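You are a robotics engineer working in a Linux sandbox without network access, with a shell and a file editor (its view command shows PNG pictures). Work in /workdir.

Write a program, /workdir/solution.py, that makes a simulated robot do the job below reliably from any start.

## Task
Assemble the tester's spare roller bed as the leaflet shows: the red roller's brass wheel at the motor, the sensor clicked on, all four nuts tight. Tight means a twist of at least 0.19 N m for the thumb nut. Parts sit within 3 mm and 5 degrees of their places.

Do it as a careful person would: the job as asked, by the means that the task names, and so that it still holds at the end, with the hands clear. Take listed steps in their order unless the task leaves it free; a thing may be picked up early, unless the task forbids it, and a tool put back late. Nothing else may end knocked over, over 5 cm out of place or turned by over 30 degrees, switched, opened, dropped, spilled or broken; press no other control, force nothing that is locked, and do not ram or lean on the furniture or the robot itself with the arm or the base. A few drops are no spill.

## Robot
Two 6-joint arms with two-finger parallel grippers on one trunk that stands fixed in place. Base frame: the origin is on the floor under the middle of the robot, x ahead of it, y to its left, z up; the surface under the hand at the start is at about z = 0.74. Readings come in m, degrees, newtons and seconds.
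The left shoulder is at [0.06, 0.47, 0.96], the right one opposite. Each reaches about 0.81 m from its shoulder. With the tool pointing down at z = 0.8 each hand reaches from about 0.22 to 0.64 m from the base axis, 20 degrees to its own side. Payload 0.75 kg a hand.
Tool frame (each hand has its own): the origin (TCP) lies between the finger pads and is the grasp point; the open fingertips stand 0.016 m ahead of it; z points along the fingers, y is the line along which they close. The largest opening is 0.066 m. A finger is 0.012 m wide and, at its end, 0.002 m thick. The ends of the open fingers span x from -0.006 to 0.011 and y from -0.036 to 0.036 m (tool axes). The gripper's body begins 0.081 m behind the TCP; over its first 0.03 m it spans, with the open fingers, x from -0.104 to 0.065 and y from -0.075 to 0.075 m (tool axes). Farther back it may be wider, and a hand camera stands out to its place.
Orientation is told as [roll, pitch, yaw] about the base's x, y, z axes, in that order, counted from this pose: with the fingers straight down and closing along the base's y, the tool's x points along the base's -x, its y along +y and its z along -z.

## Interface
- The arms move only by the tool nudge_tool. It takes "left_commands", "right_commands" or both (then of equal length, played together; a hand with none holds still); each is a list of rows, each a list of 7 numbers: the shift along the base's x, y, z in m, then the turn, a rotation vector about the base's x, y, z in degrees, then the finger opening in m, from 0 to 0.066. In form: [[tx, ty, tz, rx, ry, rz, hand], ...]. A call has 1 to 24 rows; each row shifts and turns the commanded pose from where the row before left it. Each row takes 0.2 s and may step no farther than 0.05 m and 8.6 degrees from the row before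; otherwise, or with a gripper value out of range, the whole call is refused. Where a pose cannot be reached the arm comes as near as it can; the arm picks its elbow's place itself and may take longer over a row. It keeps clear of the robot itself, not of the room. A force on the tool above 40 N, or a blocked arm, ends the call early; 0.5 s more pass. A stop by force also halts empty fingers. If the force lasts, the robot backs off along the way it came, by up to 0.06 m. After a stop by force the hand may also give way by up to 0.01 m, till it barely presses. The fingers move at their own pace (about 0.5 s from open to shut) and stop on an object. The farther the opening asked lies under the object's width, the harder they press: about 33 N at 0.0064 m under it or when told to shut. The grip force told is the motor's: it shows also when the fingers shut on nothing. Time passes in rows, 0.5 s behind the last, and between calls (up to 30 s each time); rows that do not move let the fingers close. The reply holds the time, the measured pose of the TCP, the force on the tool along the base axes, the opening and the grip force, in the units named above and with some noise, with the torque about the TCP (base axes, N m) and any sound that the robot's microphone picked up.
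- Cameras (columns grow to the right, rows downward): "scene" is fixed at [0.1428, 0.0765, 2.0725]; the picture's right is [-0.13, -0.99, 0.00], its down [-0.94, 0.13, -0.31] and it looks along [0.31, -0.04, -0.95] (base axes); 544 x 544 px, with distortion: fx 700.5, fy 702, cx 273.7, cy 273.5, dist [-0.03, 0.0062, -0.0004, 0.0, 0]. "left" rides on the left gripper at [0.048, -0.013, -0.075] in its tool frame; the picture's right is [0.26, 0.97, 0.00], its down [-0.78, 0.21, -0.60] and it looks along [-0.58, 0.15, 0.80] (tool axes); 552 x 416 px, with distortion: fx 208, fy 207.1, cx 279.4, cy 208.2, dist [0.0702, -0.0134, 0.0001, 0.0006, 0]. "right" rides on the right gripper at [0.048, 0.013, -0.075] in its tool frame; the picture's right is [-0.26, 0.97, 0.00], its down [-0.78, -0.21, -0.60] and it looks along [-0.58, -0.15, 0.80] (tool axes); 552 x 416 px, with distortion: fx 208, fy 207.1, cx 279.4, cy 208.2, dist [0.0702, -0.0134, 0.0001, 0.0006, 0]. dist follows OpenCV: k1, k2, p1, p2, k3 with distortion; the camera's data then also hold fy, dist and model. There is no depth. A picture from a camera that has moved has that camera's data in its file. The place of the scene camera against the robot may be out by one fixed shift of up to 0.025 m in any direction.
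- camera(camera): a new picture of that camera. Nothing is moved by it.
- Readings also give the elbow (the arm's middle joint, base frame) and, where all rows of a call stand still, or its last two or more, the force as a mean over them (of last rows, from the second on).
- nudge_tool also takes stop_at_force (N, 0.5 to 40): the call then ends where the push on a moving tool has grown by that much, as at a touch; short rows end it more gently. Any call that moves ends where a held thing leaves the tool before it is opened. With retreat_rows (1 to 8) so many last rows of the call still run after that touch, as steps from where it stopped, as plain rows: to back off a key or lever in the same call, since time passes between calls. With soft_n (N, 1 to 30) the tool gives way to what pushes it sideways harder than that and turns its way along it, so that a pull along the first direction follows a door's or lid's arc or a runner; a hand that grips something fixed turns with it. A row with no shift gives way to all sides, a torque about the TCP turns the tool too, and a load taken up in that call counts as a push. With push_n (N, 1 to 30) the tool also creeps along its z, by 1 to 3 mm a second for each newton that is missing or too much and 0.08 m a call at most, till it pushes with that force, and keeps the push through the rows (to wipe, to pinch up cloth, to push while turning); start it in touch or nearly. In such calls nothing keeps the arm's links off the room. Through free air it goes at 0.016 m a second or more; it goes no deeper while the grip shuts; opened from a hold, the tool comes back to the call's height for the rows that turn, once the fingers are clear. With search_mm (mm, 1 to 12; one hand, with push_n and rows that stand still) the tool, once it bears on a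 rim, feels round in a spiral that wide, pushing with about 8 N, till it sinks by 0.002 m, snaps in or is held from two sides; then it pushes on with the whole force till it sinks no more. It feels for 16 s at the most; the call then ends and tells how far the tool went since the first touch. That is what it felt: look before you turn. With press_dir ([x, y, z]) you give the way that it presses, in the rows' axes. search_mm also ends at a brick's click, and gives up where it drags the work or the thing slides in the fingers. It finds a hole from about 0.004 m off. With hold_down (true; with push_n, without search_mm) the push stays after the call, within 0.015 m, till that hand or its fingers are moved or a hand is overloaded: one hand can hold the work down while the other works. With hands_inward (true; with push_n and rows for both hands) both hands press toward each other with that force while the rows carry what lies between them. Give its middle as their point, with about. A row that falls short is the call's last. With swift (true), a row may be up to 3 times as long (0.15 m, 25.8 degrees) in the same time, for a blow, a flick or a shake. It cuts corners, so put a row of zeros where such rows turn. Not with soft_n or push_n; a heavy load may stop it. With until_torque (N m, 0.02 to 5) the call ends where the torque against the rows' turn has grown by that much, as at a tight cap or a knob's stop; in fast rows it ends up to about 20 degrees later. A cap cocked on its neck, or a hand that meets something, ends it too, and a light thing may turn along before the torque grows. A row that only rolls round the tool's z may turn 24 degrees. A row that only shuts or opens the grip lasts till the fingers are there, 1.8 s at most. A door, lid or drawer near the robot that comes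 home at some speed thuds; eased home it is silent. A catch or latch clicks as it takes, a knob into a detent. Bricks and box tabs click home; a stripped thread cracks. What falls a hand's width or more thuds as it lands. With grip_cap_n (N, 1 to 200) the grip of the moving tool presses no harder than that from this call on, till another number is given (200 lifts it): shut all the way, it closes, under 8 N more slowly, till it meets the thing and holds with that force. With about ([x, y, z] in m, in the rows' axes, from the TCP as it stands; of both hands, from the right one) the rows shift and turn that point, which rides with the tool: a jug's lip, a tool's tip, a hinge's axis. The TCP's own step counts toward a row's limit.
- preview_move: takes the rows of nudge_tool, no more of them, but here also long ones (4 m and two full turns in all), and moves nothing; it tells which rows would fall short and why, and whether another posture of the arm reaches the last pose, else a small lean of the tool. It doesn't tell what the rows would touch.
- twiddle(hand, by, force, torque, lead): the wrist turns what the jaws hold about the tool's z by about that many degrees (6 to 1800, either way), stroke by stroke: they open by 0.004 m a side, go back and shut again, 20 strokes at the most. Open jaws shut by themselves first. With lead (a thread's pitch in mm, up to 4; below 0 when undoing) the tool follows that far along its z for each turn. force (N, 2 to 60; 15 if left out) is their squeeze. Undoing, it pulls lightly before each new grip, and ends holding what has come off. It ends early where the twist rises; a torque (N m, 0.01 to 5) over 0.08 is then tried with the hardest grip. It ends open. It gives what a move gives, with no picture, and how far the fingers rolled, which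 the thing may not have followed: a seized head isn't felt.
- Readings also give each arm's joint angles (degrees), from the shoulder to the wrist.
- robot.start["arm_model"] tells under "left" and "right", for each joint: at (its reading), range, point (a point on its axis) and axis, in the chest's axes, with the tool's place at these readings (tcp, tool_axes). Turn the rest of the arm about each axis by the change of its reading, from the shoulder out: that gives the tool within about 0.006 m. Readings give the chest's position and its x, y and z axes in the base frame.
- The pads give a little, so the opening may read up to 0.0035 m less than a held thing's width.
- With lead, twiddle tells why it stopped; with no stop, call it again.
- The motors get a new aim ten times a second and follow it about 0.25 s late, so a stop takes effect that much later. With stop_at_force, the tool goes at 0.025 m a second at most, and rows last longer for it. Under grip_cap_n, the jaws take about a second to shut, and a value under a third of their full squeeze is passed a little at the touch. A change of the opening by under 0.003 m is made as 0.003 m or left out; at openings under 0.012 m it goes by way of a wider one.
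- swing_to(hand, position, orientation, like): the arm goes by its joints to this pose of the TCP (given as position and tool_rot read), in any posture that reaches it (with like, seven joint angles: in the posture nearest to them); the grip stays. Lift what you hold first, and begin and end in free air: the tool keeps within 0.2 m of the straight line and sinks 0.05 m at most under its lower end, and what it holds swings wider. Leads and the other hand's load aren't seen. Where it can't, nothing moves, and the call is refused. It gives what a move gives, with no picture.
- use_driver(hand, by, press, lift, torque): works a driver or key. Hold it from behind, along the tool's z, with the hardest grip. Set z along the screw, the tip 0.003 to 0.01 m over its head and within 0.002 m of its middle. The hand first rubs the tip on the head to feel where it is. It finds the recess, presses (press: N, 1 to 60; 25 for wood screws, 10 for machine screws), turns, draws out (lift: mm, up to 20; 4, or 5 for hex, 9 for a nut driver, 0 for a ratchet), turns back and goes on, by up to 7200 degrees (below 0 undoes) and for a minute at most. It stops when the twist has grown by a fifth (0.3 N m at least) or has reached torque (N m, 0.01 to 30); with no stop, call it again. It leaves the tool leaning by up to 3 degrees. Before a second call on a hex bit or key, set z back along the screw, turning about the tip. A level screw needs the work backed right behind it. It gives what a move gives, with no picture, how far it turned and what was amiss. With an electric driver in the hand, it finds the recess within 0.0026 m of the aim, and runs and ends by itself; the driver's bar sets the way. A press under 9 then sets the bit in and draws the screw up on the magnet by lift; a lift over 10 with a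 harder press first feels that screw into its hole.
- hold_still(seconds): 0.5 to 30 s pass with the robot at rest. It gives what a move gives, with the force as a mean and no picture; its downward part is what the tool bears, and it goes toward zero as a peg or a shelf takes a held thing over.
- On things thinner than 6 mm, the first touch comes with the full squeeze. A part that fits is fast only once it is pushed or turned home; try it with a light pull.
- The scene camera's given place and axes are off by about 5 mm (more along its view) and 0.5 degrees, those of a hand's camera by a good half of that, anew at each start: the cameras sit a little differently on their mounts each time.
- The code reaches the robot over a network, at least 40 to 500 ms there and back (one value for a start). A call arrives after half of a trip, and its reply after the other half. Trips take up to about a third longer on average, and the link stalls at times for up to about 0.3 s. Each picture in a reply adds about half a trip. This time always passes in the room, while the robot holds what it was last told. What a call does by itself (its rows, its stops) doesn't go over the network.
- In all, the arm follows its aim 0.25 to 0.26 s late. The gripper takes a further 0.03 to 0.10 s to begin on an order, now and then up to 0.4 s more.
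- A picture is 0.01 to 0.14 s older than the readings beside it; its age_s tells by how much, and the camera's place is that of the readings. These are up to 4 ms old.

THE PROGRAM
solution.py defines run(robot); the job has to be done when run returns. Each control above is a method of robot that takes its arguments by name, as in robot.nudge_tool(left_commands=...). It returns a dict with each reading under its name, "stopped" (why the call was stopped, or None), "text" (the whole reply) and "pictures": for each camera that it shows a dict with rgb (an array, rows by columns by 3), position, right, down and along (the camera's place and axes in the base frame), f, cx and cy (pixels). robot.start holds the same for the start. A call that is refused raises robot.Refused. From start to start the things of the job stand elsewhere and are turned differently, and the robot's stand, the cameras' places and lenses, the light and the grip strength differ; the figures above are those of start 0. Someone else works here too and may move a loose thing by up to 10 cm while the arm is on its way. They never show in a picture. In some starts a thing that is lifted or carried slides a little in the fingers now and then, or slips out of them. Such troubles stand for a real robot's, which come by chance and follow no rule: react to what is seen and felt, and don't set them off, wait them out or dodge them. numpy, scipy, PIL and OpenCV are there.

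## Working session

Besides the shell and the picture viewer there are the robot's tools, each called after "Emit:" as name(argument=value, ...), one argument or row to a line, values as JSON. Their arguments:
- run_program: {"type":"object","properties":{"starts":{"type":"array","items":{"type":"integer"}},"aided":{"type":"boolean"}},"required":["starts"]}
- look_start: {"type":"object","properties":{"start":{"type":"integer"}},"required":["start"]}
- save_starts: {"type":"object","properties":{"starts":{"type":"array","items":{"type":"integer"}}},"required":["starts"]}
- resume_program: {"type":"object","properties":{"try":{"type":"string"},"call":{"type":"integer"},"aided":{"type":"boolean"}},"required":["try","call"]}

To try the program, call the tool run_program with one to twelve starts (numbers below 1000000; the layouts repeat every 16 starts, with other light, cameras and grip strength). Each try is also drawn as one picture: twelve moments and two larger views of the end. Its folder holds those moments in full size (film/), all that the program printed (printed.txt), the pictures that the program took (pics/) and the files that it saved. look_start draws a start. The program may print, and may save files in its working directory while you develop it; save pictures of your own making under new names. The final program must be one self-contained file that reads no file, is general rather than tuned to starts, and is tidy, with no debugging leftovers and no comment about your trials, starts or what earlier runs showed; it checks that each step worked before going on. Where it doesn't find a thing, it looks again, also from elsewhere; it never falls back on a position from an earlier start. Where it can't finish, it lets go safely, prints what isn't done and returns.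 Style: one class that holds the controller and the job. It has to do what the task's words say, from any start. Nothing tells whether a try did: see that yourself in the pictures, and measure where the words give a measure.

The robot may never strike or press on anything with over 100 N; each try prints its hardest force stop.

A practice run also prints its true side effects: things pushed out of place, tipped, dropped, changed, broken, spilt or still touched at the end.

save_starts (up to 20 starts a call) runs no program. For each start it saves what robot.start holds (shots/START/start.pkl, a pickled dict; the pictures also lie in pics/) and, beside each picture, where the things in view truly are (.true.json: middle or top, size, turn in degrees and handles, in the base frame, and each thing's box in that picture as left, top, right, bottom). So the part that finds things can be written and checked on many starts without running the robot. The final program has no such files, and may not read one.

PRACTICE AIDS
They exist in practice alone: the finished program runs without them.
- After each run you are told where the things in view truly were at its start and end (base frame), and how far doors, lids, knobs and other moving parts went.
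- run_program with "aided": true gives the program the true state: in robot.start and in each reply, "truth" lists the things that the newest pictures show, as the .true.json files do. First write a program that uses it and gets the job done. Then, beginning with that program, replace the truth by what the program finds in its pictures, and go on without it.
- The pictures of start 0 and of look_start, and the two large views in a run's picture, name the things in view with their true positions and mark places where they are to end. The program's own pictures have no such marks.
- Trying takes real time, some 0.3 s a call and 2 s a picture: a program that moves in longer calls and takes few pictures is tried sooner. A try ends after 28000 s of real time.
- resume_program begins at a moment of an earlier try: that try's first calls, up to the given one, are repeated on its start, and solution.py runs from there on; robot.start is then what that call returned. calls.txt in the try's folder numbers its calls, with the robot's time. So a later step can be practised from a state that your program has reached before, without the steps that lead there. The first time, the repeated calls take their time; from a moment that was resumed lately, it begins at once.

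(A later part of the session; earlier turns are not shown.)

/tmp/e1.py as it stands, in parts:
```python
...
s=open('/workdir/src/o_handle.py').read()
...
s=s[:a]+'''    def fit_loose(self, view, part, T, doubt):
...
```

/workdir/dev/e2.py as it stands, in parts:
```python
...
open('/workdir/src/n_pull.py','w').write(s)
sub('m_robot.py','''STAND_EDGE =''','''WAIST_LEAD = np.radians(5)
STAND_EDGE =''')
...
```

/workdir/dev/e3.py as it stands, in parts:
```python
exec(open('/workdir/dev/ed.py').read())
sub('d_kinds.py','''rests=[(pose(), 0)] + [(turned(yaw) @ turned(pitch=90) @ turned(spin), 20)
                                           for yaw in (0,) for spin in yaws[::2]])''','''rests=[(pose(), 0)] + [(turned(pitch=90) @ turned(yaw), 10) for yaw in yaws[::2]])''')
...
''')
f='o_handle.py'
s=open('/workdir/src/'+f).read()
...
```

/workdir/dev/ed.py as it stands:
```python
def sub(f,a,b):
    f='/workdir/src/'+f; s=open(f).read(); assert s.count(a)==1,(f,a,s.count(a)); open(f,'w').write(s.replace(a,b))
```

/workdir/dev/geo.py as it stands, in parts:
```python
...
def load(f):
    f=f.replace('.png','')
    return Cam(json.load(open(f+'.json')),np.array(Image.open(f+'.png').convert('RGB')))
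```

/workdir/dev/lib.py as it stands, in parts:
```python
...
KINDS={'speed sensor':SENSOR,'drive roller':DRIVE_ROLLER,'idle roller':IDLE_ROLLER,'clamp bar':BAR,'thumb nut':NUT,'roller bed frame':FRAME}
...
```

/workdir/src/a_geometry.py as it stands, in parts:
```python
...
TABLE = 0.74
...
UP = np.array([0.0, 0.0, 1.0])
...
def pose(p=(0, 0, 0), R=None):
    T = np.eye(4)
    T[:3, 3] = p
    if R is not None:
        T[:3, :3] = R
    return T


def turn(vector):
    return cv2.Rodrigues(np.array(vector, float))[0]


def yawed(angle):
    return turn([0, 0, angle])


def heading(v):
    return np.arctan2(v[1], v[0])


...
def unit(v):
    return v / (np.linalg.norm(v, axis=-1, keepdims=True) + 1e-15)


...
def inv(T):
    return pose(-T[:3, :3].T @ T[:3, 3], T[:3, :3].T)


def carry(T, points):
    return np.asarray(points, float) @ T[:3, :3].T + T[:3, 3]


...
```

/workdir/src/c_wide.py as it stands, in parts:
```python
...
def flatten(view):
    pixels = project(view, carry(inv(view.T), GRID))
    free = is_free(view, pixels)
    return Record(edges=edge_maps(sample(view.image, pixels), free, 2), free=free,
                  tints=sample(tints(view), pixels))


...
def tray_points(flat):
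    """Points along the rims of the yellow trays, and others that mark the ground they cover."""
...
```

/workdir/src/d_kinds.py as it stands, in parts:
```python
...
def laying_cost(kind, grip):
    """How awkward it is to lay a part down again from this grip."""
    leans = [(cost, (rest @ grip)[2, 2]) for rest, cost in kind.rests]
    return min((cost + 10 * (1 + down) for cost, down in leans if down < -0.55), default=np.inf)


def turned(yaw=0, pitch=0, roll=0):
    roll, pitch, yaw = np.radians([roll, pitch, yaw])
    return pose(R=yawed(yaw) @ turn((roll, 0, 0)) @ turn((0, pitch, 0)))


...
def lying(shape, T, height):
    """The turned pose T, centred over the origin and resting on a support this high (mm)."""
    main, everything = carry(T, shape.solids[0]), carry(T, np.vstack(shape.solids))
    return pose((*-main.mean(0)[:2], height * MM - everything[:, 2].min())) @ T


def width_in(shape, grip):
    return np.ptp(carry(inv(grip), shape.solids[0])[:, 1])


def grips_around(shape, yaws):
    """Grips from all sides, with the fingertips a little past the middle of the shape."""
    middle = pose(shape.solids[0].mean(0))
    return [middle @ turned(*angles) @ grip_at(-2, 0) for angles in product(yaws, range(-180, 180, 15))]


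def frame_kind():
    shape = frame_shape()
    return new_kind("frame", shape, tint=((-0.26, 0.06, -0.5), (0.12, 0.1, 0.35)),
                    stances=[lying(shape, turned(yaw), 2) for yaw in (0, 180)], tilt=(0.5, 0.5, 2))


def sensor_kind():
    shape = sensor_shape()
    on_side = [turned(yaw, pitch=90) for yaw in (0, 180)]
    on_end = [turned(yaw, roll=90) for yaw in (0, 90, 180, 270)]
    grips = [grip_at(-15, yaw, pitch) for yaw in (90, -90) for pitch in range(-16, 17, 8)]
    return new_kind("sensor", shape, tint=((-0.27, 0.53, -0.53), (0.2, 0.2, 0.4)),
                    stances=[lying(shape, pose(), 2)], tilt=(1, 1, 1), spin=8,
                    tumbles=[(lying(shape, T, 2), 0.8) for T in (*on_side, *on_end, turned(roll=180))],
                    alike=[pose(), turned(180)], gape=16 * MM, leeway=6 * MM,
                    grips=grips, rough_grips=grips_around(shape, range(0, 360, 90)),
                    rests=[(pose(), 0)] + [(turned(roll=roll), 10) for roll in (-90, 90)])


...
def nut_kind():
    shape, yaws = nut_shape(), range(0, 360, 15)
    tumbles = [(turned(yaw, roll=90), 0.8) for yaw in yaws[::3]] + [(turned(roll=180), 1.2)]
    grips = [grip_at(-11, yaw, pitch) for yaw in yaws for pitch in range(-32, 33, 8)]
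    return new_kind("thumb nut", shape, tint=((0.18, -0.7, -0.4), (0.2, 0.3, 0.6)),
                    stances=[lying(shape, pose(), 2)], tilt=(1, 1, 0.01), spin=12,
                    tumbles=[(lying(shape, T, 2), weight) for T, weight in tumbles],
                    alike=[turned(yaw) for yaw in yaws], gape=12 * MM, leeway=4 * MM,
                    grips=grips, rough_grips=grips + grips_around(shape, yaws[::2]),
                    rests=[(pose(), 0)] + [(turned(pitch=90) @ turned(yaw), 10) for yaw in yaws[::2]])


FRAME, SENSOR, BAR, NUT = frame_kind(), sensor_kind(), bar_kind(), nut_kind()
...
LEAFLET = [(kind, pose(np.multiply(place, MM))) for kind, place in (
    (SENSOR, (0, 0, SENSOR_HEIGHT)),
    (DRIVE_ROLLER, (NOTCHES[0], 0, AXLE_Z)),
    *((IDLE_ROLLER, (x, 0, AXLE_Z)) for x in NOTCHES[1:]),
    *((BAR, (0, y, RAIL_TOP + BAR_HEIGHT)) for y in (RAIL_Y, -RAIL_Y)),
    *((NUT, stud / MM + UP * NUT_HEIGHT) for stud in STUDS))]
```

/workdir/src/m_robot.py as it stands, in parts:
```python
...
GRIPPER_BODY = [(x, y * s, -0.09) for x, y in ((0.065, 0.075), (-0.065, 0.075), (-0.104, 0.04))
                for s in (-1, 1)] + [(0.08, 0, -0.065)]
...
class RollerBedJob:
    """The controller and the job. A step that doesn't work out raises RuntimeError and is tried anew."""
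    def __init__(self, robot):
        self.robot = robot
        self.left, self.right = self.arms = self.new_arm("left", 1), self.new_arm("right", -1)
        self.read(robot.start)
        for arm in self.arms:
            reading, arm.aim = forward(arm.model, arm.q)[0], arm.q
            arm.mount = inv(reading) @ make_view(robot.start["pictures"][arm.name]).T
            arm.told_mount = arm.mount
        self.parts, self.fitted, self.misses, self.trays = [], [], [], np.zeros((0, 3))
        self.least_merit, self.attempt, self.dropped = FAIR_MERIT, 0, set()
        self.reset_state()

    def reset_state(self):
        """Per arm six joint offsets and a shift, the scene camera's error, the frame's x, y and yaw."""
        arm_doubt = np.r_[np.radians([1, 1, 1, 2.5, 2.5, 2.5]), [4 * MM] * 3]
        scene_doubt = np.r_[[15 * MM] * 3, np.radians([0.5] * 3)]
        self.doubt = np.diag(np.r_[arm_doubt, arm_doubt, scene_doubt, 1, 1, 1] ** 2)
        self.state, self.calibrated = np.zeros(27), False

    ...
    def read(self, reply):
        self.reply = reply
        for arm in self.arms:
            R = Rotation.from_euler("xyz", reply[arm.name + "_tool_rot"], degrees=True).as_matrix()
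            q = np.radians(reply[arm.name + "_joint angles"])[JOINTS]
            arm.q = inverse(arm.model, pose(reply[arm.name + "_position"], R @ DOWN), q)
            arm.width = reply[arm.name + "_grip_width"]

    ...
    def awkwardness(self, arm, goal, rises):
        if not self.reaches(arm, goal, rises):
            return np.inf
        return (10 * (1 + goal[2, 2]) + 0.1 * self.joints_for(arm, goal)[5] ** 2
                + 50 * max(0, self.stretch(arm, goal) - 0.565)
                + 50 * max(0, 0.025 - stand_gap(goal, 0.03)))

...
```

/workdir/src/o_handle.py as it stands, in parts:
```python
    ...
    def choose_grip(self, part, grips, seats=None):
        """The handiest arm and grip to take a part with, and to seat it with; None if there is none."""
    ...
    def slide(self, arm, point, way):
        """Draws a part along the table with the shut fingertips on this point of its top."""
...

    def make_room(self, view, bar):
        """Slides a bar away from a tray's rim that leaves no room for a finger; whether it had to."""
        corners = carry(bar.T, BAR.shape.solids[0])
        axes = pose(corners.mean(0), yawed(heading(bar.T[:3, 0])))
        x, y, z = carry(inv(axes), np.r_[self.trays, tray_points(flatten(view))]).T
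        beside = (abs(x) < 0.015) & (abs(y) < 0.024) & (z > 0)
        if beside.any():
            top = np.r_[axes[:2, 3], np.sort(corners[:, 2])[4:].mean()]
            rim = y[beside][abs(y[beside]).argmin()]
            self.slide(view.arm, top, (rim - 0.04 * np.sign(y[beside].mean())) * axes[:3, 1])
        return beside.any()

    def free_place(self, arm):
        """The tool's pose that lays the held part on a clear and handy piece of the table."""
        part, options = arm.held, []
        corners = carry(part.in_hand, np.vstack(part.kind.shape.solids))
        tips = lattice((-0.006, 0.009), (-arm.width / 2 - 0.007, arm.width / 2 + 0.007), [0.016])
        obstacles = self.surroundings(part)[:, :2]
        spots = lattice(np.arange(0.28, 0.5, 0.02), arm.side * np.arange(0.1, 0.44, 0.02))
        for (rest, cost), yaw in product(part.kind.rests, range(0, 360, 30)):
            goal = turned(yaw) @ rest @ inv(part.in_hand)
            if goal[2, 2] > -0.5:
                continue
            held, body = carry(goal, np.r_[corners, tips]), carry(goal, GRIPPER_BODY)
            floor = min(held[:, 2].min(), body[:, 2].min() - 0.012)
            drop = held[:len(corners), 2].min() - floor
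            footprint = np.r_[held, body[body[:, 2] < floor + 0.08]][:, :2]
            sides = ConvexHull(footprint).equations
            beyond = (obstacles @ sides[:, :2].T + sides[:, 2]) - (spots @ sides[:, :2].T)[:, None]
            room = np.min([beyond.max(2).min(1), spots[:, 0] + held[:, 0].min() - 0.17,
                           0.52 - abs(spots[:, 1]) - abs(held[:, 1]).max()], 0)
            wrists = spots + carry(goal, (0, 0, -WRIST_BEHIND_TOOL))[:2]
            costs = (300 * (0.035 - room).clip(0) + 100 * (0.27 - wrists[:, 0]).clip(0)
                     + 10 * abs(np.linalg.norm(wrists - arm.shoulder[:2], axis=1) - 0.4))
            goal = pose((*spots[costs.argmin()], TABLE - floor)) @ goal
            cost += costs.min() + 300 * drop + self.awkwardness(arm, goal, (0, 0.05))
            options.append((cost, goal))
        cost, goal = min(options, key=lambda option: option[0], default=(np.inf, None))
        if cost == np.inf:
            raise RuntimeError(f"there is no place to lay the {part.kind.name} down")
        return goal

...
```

View /workdir/pics/b.png

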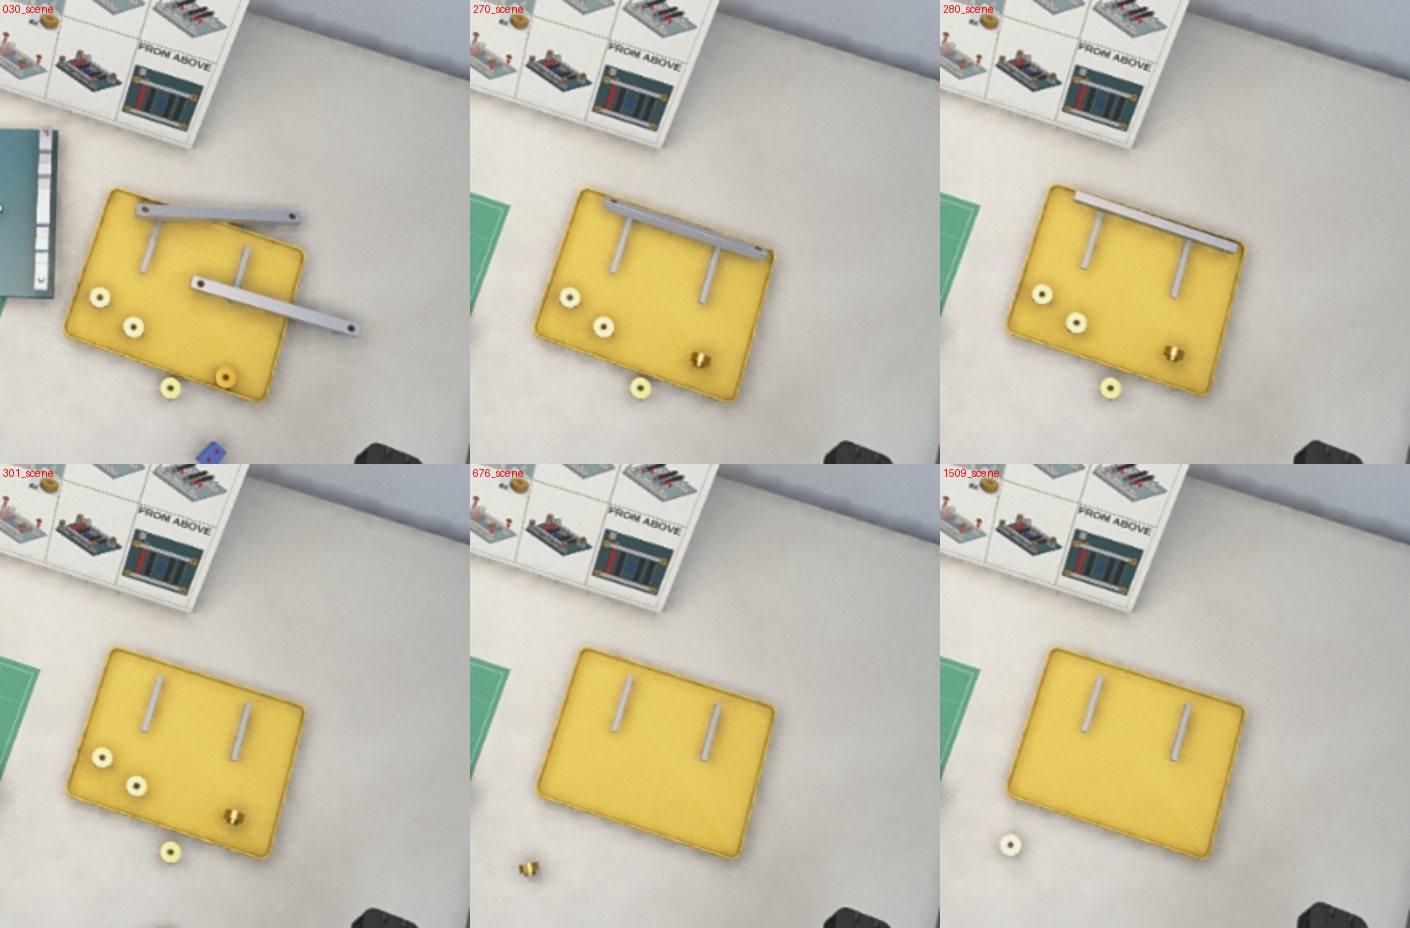

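View /workdir/pics/a.png

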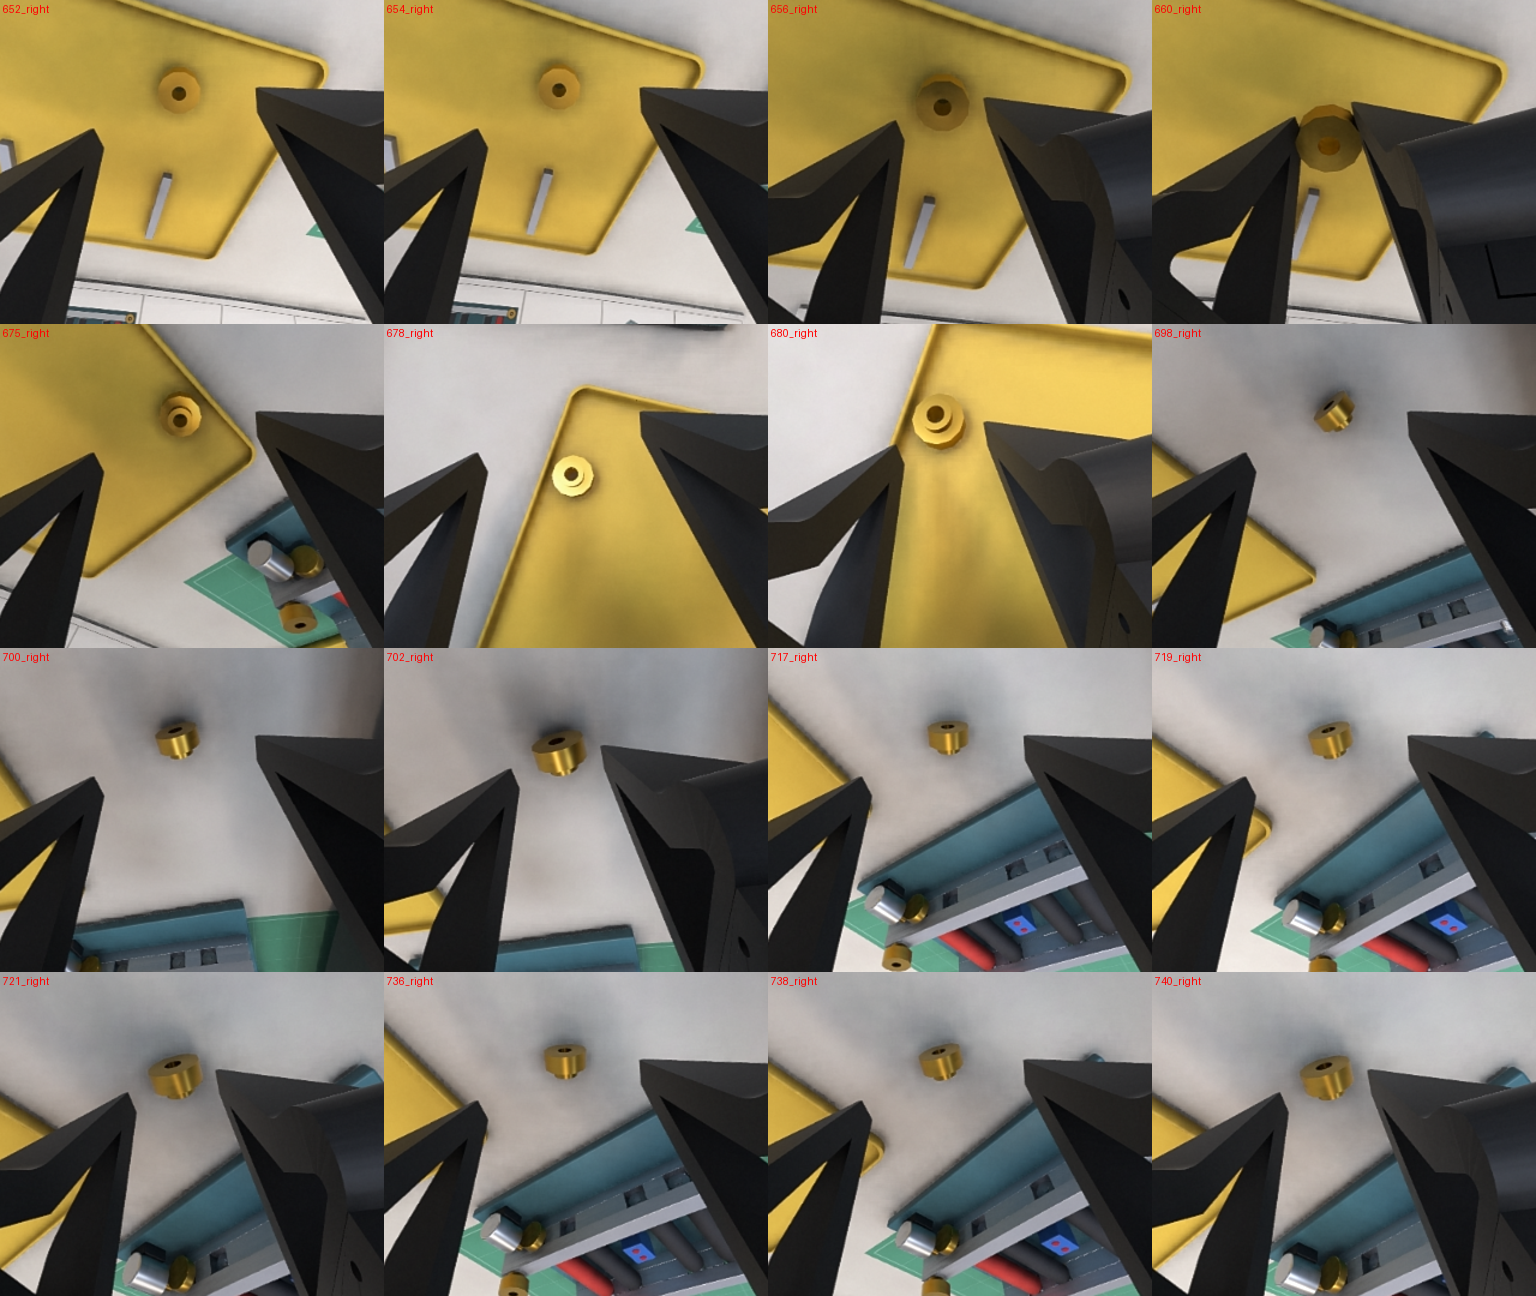

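```bash
cd /tmp/w; cat > /workdir/dev/t76.py <<'EOF'
exec(open('/workdir/dev/lib.py').read())
class Un(pickle.Unpickler):
    def persistent_load(s,n): return KINDS[n]
d='/workdir/runs/043_start113'; L=open(d+'/log.txt').read().splitlines()
ck=[l.split()[0] for l in L if 'fit_part ====' in l][7]
j=RollerBedJob.__new__(RollerBedJob); vars(j).update(Un(open(d+'/ck_%s.pkl'%ck,'rb')).load()[0]); j.parts=[]; j.attempt=0
def lean(T): return np.degrees(np.arccos(np.clip(-T[2,2],-1,1)))
def land(kind,T):
    """nearest stable pose"""
    if kind is NUT:
        a=T[:3,2]; want=UP if a[2]>0.8 else -UP if a[2]<-0.5 else unit(a*(1,1,0))
    else:
        k=abs(T[2,:3]).argmax(); a=T[:3,k]; want=UP*np.sign(a[2])
    ax=np.cross(a,want); R=turn(unit(ax)*np.arcsin(min(1,np.linalg.norm(ax))))@T[:3,:3]
    c=carry(T,kind.shape.solids[0].mean(0))
    return pose((*c[:2],TABLE))@lying(kind.shape,pose(R=R),0),np.degrees(np.arcsin(np.linalg.norm(ax)))
cases={'nut':(NUT,[turned(roll=90),turned(roll=180)],-1),'sensor':(SENSOR,[turned(pitch=90),turned(roll=90),turned(roll=180)],0),'bar':(BAR,[turned(roll=90)],5)}
for name in sys.argv[1:]:
    kind,ways,idx=cases[name]; seats=[LEAFLET[idx][1]@T for T in kind.alike]
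    for W in ways:
      for place,yaw in (((0.45,-0.33),0),((0.45,-0.33),100),((0.3,-0.25),200),((0.55,-0.2),280),((0.3,0.3),40)):
        part=Record(kind=kind,T=pose((*place,TABLE))@lying(kind.shape,turned(yaw)@W,2)); out=[]; t=time.time()
        for n in range(5):
            if j.choose_grip(part,kind.grips,seats): out.append('DIRECT'); break
            c=j.choose_grip(part,kind.rough_grips)
            if not c: out.append('NOGRIP'); break
            arm,g=c; part.in_hand=inv(g); arm.held=part; arm.width=width_in(kind.shape,g); G=part.T@g
            try: goal=j.free_place(arm)
            except Setback: out.append('NOPLACE'); break
            low=carry(goal@part.in_hand,np.vstack(kind.shape.solids))[:,2].min()-TABLE
            part.T,tip=land(kind,goal@part.in_hand); arm.held=None
            out.append('%s%.0f(b%.0f)>%.0f(b%.0f d%.0f tip%.0f)=%d'%(arm.name[0],lean(G),(carry(G,GRIPPER_BODY)[:,2].min()-TABLE)*1e3,lean(goal),(carry(goal,GRIPPER_BODY)[:,2].min()-TABLE)*1e3,low*1e3,tip,round(part.T[2,2])))
        print(name,round(W[2,2]),abs(W[2,:3]).argmax(),place,yaw,' '.join(out),'%.0fs'%(time.time()-t))
EOF
python3 /workdir/dev/t76.py nut sensor bar; cd /workdir; grep -h " slide ->" runs/04[0-3]_start{79,95,111}/log.txt 2>/dev/null | cut -c1-150
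```

```text
nut 0 1 (0.45, -0.33) 0 r0(b93)>0(b91 d0 tip0)=0 r0(b91)>0(b91 d0 tip0)=0 r0(b91)>0(b91 d0 tip0)=0 r0(b91)>0(b91 d0 tip0)=0 r0(b91)>0(b91 d0 tip0)=0 16s
nut 0 1 (0.45, -0.33) 100 r0(b93)>0(b91 d0 tip0)=0 r0(b91)>0(b91 d0 tip0)=0 r0(b91)>0(b91 d0 tip0)=0 r0(b91)>0(b91 d0 tip0)=0 r0(b91)>0(b91 d0 tip0)=0 15s
nut 0 1 (0.3, -0.25) 200 r0(b93)>0(b91 d0 tip0)=0 r0(b91)>0(b91 d0 tip0)=0 r0(b91)>0(b91 d0 tip0)=0 r0(b91)>0(b91 d0 tip0)=0 r0(b91)>0(b91 d0 tip0)=0 21s
nut 0 1 (0.55, -0.2) 280 r0(b93)>0(b91 d0 tip0)=0 r0(b91)>0(b91 d0 tip0)=0 r0(b91)>0(b91 d0 tip0)=0 r0(b91)>0(b91 d0 tip0)=0 r0(b91)>0(b91 d0 tip0)=0 13s
nut 0 1 (0.3, 0.3) 40 l0(b93)>0(b91 d0 tip0)=0 l0(b91)>0(b91 d0 tip0)=0 l0(b91)>0(b91 d0 tip0)=0 l0(b91)>0(b91 d0 tip0)=0 l0(b91)>0(b91 d0 tip0)=0 18s
nut -1 2 (0.45, -0.33) 0 r45(b7)>45(b12 d1 tip0)=0 r0(b91)>0(b91 d0 tip0)=0 r0(b91)>0(b91 d0 tip0)=0 r0(b91)>0(b91 d0 tip0)=0 r0(b91)>0(b91 d0 tip0)=0 19s
nut -1 2 (0.45, -0.33) 100 r45(b7)>45(b12 d1 tip0)=0 r0(b91)>0(b91 d0 tip0)=0 r0(b91)>0(b91 d0 tip0)=0 r0(b91)>0(b91 d0 tip0)=0 r0(b91)>0(b91 d0 tip0)=0 18s
nut -1 2 (0.3, -0.25) 200 r45(b7)>45(b12 d1 tip0)=0 r0(b91)>0(b91 d0 tip0)=0 r0(b91)>0(b91 d0 tip0)=0 r0(b91)>0(b91 d0 tip0)=0 r0(b91)>0(b91 d0 tip0)=0 11s
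nut -1 2 (0.55, -0.2) 280 r45(b7)>45(b12 d1 tip0)=0 r0(b91)>0(b91 d0 tip0)=0 r0(b91)>0(b91 d0 tip0)=0 r0(b91)>0(b91 d0 tip0)=0 r0(b91)>0(b91 d0 tip0)=0 10s
nut -1 2 (0.3, 0.3) 40 l45(b7)>45(b12 d1 tip0)=0 l0(b91)>0(b91 d0 tip0)=0 l0(b91)>0(b91 d0 tip0)=0 l0(b91)>0(b91 d0 tip0)=0 l0(b91)>0(b91 d0 tip0)=0 10s
sensor 0 0 (0.45, -0.33) 0 r45(b12)>45(b12 d1 tip0)=1 DIRECT 1s
sensor 0 0 (0.45, -0.33) 100 r45(b12)>45(b12 d1 tip0)=1 DIRECT 1s
sensor 0 0 (0.3, -0.25) 200 NOGRIP 0s
sensor 0 0 (0.55, -0.2) 280 r45(b12)>45(b12 d1 tip0)=1 DIRECT 1s
sensor 0 0 (0.3, 0.3) 40 l45(b12)>45(b12 d1 tip0)=1 DIRECT 1s
sensor 0 1 (0.45, -0.33) 0 r0(b96)>0(b94 d0 tip0)=0 r0(b94)>0(b94 d0 tip0)=0 r0(b94)>0(b94 d0 tip0)=0 r0(b94)>0(b94 d0 tip0)=0 r0(b94)>0(b94 d0 tip0)=0 4s
sensor 0 1 (0.45, -0.33) 100 r0(b96)>0(b94 d0 tip0)=0 r0(b94)>0(b94 d0 tip0)=0 r0(b94)>0(b94 d0 tip0)=0 r0(b94)>0(b94 d0 tip0)=0 r0(b94)>0(b94 d0 tip0)=0 4s
sensor 0 1 (0.3, -0.25) 200 r0(b96)>0(b94 d0 tip0)=0 r0(b94)>0(b94 d0 tip0)=0 r0(b94)>0(b94 d0 tip0)=0 r0(b94)>0(b94 d0 tip0)=0 r0(b94)>0(b94 d0 tip0)=0 4s
sensor 0 1 (0.55, -0.2) 280 r0(b96)>0(b94 d0 tip0)=0 r0(b94)>0(b94 d0 tip0)=0 r0(b94)>0(b94 d0 tip0)=0 r0(b94)>0(b94 d0 tip0)=0 r0(b94)>0(b94 d0 tip0)=0 4s
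sensor 0 1 (0.3, 0.3) 40 l0(b96)>0(b94 d0 tip0)=0 l0(b94)>0(b94 d0 tip0)=0 l0(b94)>0(b94 d0 tip0)=0 l0(b94)>0(b94 d0 tip0)=0 l0(b94)>0(b94 d0 tip0)=0 4s
sensor -1 2 (0.45, -0.33) 0 r45(b14)>45(b14 d0 tip0)=0 r0(b94)>0(b94 d0 tip0)=0 r0(b94)>0(b94 d0 tip0)=0 r0(b94)>0(b94 d0 tip0)=0 r0(b94)>0(b94 d0 tip0)=0 3s
sensor -1 2 (0.45, -0.33) 100 r45(b14)>45(b14 d0 tip0)=0 r0(b94)>0(b94 d0 tip0)=0 r0(b94)>0(b94 d0 tip0)=0 r0(b94)>0(b94 d0 tip0)=0 r0(b94)>0(b94 d0 tip0)=0 3s
sensor -1 2 (0.3, -0.25) 200 r45(b14)>45(b14 d0 tip0)=0 r0(b94)>0(b94 d0 tip0)=0 r0(b94)>0(b94 d0 tip0)=0 r0(b94)>0(b94 d0 tip0)=0 r0(b94)>0(b94 d0 tip0)=0 3s
sensor -1 2 (0.55, -0.2) 280 NOGRIP 0s
sensor -1 2 (0.3, 0.3) 40 l45(b14)>45(b14 d0 tip0)=0 l0(b94)>0(b94 d0 tip0)=0 l0(b94)>0(b94 d0 tip0)=0 l0(b94)>0(b94 d0 tip0)=0 l0(b94)>0(b94 d0 tip0)=0 4s
bar 0 1 (0.45, -0.33) 0 NOGRIP 0s
bar 0 1 (0.45, -0.33) 100 NOGRIP 0s
bar 0 1 (0.3, -0.25) 200 NOGRIP 0s
bar 0 1 (0.55, -0.2) 280 NOGRIP 0s
bar 0 1 (0.3, 0.3) 40 NOGRIP 0s
202   slide -> [ 683.11 -226.25  755.92] [24.99 -0.81 -0.  ] lean 31 roll -0 yaw 21
409   slide -> [ 681.26 -228.76  757.16] [27.19 -1.13 -0.  ] lean 30 roll -0 yaw 21
230   slide -> [ 682.97 -225.71  759.35] [29.44 -1.   -0.  ] lean 32 roll 0 yaw 21
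```

```bash
cd /workdir; cat > /tmp/e.py <<'EOF'
import sys,glob,re; sys.path.insert(0,'dev')
from ed import sub
sub('d_kinds.py','''    return min((cost + 10 * (1 + down) for cost, down in leans if down < -0.55), default=np.inf)''','''    return min((cost + 10 * (1 + down) + 100 * max(0, down + 0.72) for cost, down in leans
                if down < -0.55), default=np.inf)''')
sub('d_kinds.py','''product(yaws, range(-180, 180, 15))]''','''product(yaws, range(-174, 180, 12))]''')
sub('d_kinds.py','''def frame_kind():''','''def rests_around(yaws):
    """Upright, so little tipped that a part falls upright, or on its side half way to that."""
    return [(pose(), 0)] + [(turned(pitch=pitch) @ turned(yaw), cost)
                            for pitch, cost in ((18, 1), (90, 16), (102, 17)) for yaw in yaws]


def frame_kind():''')
sub('d_kinds.py','''rests=[(pose(), 0)] + [(turned(roll=roll), 10) for roll in (-90, 90)])''','''rests=rests_around(range(0, 360, 90)))''')
sub('d_kinds.py','''rests=[(pose(), 0)] + [(turned(pitch=90) @ turned(yaw), 10) for yaw in yaws[::2]])''','''rests=rests_around(yaws[::2]))''')
sub('d_kinds.py','range(-174, 180, 12)','range(-180, 180, 6)')
EOF
python3 /tmp/e.py; sed -i 's/(BAR,\[turned(roll=90)\],5)/(BAR,[turned(roll=-90)],5)/' dev/t76.py; cd /tmp/w; python3 /workdir/dev/t76.py nut sensor bar
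```

```text
nut 0 1 (0.45, -0.33) 0 r36(b37)>36(b29 d0 tip18)=1 DIRECT 13s
nut 0 1 (0.45, -0.33) 100 r36(b37)>36(b29 d0 tip18)=1 DIRECT 15s
nut 0 1 (0.3, -0.25) 200 r30(b52)>42(b17 d0 tip18)=1 DIRECT 11s
nut 0 1 (0.55, -0.2) 280 r30(b43)>42(b20 d0 tip18)=1 DIRECT 12s
nut 0 1 (0.3, 0.3) 40 l36(b37)>36(b29 d0 tip18)=1 DIRECT 15s
nut -1 2 (0.45, -0.33) 0 r36(b30)>42(b18 d0 tip12)=0 r36(b35)>36(b29 d0 tip18)=1 DIRECT 16s
nut -1 2 (0.45, -0.33) 100 r36(b30)>42(b18 d0 tip12)=0 r36(b35)>36(b29 d0 tip18)=1 DIRECT 15s
nut -1 2 (0.3, -0.25) 200 r36(b30)>42(b18 d0 tip12)=0 r36(b35)>36(b29 d0 tip18)=1 DIRECT 14s
nut -1 2 (0.55, -0.2) 280 r36(b30)>42(b18 d0 tip12)=0 r36(b35)>36(b29 d0 tip18)=1 DIRECT 14s
nut -1 2 (0.3, 0.3) 40 l36(b30)>42(b18 d0 tip12)=0 l36(b35)>36(b29 d0 tip18)=1 DIRECT 18s
sensor 0 0 (0.45, -0.33) 0 r36(b35)>36(b31 d0 tip18)=1 DIRECT 4s
sensor 0 0 (0.45, -0.33) 100 r36(b35)>36(b31 d0 tip18)=1 DIRECT 4s
sensor 0 0 (0.3, -0.25) 200 r0(b91)>0(b89 d0 tip0)=0 r0(b89)>0(b89 d0 tip0)=0 r0(b89)>0(b89 d0 tip0)=0 r0(b89)>0(b89 d0 tip0)=0 r0(b89)>0(b89 d0 tip0)=0 6s
sensor 0 0 (0.55, -0.2) 280 r36(b35)>36(b31 d0 tip18)=1 DIRECT 3s
sensor 0 0 (0.3, 0.3) 40 l36(b35)>36(b31 d0 tip18)=1 DIRECT 3s
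sensor 0 1 (0.45, -0.33) 0 r36(b40)>36(b33 d0 tip18)=1 DIRECT 4s
sensor 0 1 (0.45, -0.33) 100 r36(b40)>36(b33 d0 tip18)=1 DIRECT 4s
sensor 0 1 (0.3, -0.25) 200 r30(b55)>42(b21 d0 tip18)=1 DIRECT 3s
sensor 0 1 (0.55, -0.2) 280 r30(b45)>42(b23 d0 tip18)=1 DIRECT 3s
sensor 0 1 (0.3, 0.3) 40 l36(b40)>36(b33 d0 tip18)=1 DIRECT 4s
sensor -1 2 (0.45, -0.33) 0 r36(b37)>42(b17 d0 tip12)=0 r36(b33)>36(b31 d0 tip18)=1 DIRECT 6s
sensor -1 2 (0.45, -0.33) 100 r36(b37)>42(b22 d0 tip12)=0 r36(b38)>36(b33 d0 tip18)=1 DIRECT 6s
sensor -1 2 (0.3, -0.25) 200 r36(b37)>42(b17 d0 tip12)=0 r36(b33)>36(b31 d0 tip18)=1 DIRECT 5s
sensor -1 2 (0.55, -0.2) 280 r36(b37)>42(b17 d0 tip12)=0 r36(b33)>36(b31 d0 tip18)=1 DIRECT 5s
sensor -1 2 (0.3, 0.3) 40 l36(b37)>42(b22 d0 tip12)=0 l36(b38)>36(b33 d0 tip18)=1 DIRECT 6s
bar 0 1 (0.45, -0.33) 0 r12(b87)>38(b46 d1 tip40)=-1 NOGRIP 3s
bar 0 1 (0.45, -0.33) 100 r12(b87)>38(b46 d1 tip40)=1 DIRECT 3s
bar 0 1 (0.3, -0.25) 200 r12(b87)>38(b46 d1 tip40)=1 DIRECT 2s
bar 0 1 (0.55, -0.2) 280 r12(b87)>38(b46 d1 tip40)=-1 NOGRIP 2s
bar 0 1 (0.3, 0.3) 40 l12(b87)>38(b46 d1 tip40)=-1 NOGRIP 2s
```

```bash
cd /workdir; cat > /tmp/e.py <<'EOF'
import sys,glob,re; sys.path.insert(0,'dev')
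from ed import sub
sub('o_handle.py','''            cost += costs.min() + 300 * drop + self.awkwardness(arm, goal, (0, 0.05))
''','''            cost *= self.whim.uniform(1, 1.1)
            cost += costs.min() + 300 * drop + self.awkwardness(arm, goal, (0, 0.05))
''')
sub('m_robot.py','''        self.reset_state()

''','''        self.whim = np.random.default_rng(0)
        self.reset_state()

''')
s=open('src/o_handle.py').read()
a=s.index('    def make_room'); b=s.index('    def free_place')
s=s[:a]+'''    def make_room(self, view, bar):
        """Slides a bar that is out of reach, or too near a rim for a finger; whether it had to."""
        corners = carry(bar.T, BAR.shape.solids[0])
        axes = pose(corners.mean(0), yawed(heading(bar.T[:3, 0])))
        x, y, z = carry(inv(axes), np.r_[self.trays, tray_points(flatten(view))]).T
        rims, home = y[(abs(x) < 0.015) & (z > 0)], carry(inv(axes), view.arm.shoulder)[:2]
        beside = rims[abs(rims) < 0.024]
        if beside.size:
            across = beside[abs(beside).argmin()] - 0.036 * np.sign(beside.mean())
        elif not self.choose_grip(bar, BAR.rough_grips):
            room = abs(rims[rims * home[1] > 0]).min(initial=0.086) - 0.036
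            across = np.sign(home[1]) * min(room, abs(home[1]))
        else:
            return False
        far = not beside.size or np.linalg.norm(home - (0, across)) > 0.655
        top = np.r_[axes[:2, 3], np.sort(corners[:, 2])[4:].mean()]
        self.slide(view.arm, top, axes[:3, :2] @ (far * home[0].clip(-0.06, 0.06), across))
        return True

'''+s[b:]
open('src/o_handle.py','w').write(s)
EOF
python3 /tmp/e.py; cd /tmp/w; sed -i 's/j.attempt=0/j.attempt=0; j.whim=np.random.default_rng(0)/' /workdir/dev/t76.py; python3 /workdir/dev/t76.py sensor | cut -c1-200
```

```text
sensor 0 0 (0.45, -0.33) 0 r36(b35)>36(b31 d0 tip18)=1 DIRECT 5s
sensor 0 0 (0.45, -0.33) 100 r36(b35)>36(b31 d0 tip18)=1 DIRECT 4s
sensor 0 0 (0.3, -0.25) 200 r0(b91)>0(b89 d0 tip0)=0 r30(b38)>42(b22 d0 tip18)=1 DIRECT 4s
sensor 0 0 (0.55, -0.2) 280 r36(b35)>36(b31 d0 tip18)=1 DIRECT 4s
sensor 0 0 (0.3, 0.3) 40 l36(b35)>36(b31 d0 tip18)=1 DIRECT 4s
sensor 0 1 (0.45, -0.33) 0 r36(b40)>36(b33 d0 tip18)=1 DIRECT 4s
sensor 0 1 (0.45, -0.33) 100 r36(b40)>36(b33 d0 tip18)=1 DIRECT 4s
sensor 0 1 (0.3, -0.25) 200 r30(b55)>42(b21 d0 tip18)=1 DIRECT 3s
sensor 0 1 (0.55, -0.2) 280 r30(b45)>42(b23 d0 tip18)=1 DIRECT 3s
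sensor 0 1 (0.3, 0.3) 40 l36(b40)>36(b33 d0 tip18)=1 DIRECT 5s
sensor -1 2 (0.45, -0.33) 0 r36(b37)>42(b17 d0 tip12)=0 r36(b33)>36(b31 d0 tip18)=1 DIRECT 7s
sensor -1 2 (0.45, -0.33) 100 r36(b37)>42(b22 d0 tip12)=0 r36(b38)>36(b33 d0 tip18)=1 DIRECT 7s
sensor -1 2 (0.3, -0.25) 200 r36(b37)>42(b17 d0 tip12)=0 r36(b33)>36(b31 d0 tip18)=1 DIRECT 7s
sensor -1 2 (0.55, -0.2) 280 r36(b37)>42(b17 d0 tip12)=0 r36(b33)>36(b31 d0 tip18)=1 DIRECT 6s
sensor -1 2 (0.3, 0.3) 40 l36(b37)>42(b22 d0 tip12)=0 l36(b38)>36(b33 d0 tip18)=1 DIRECT 7s
```

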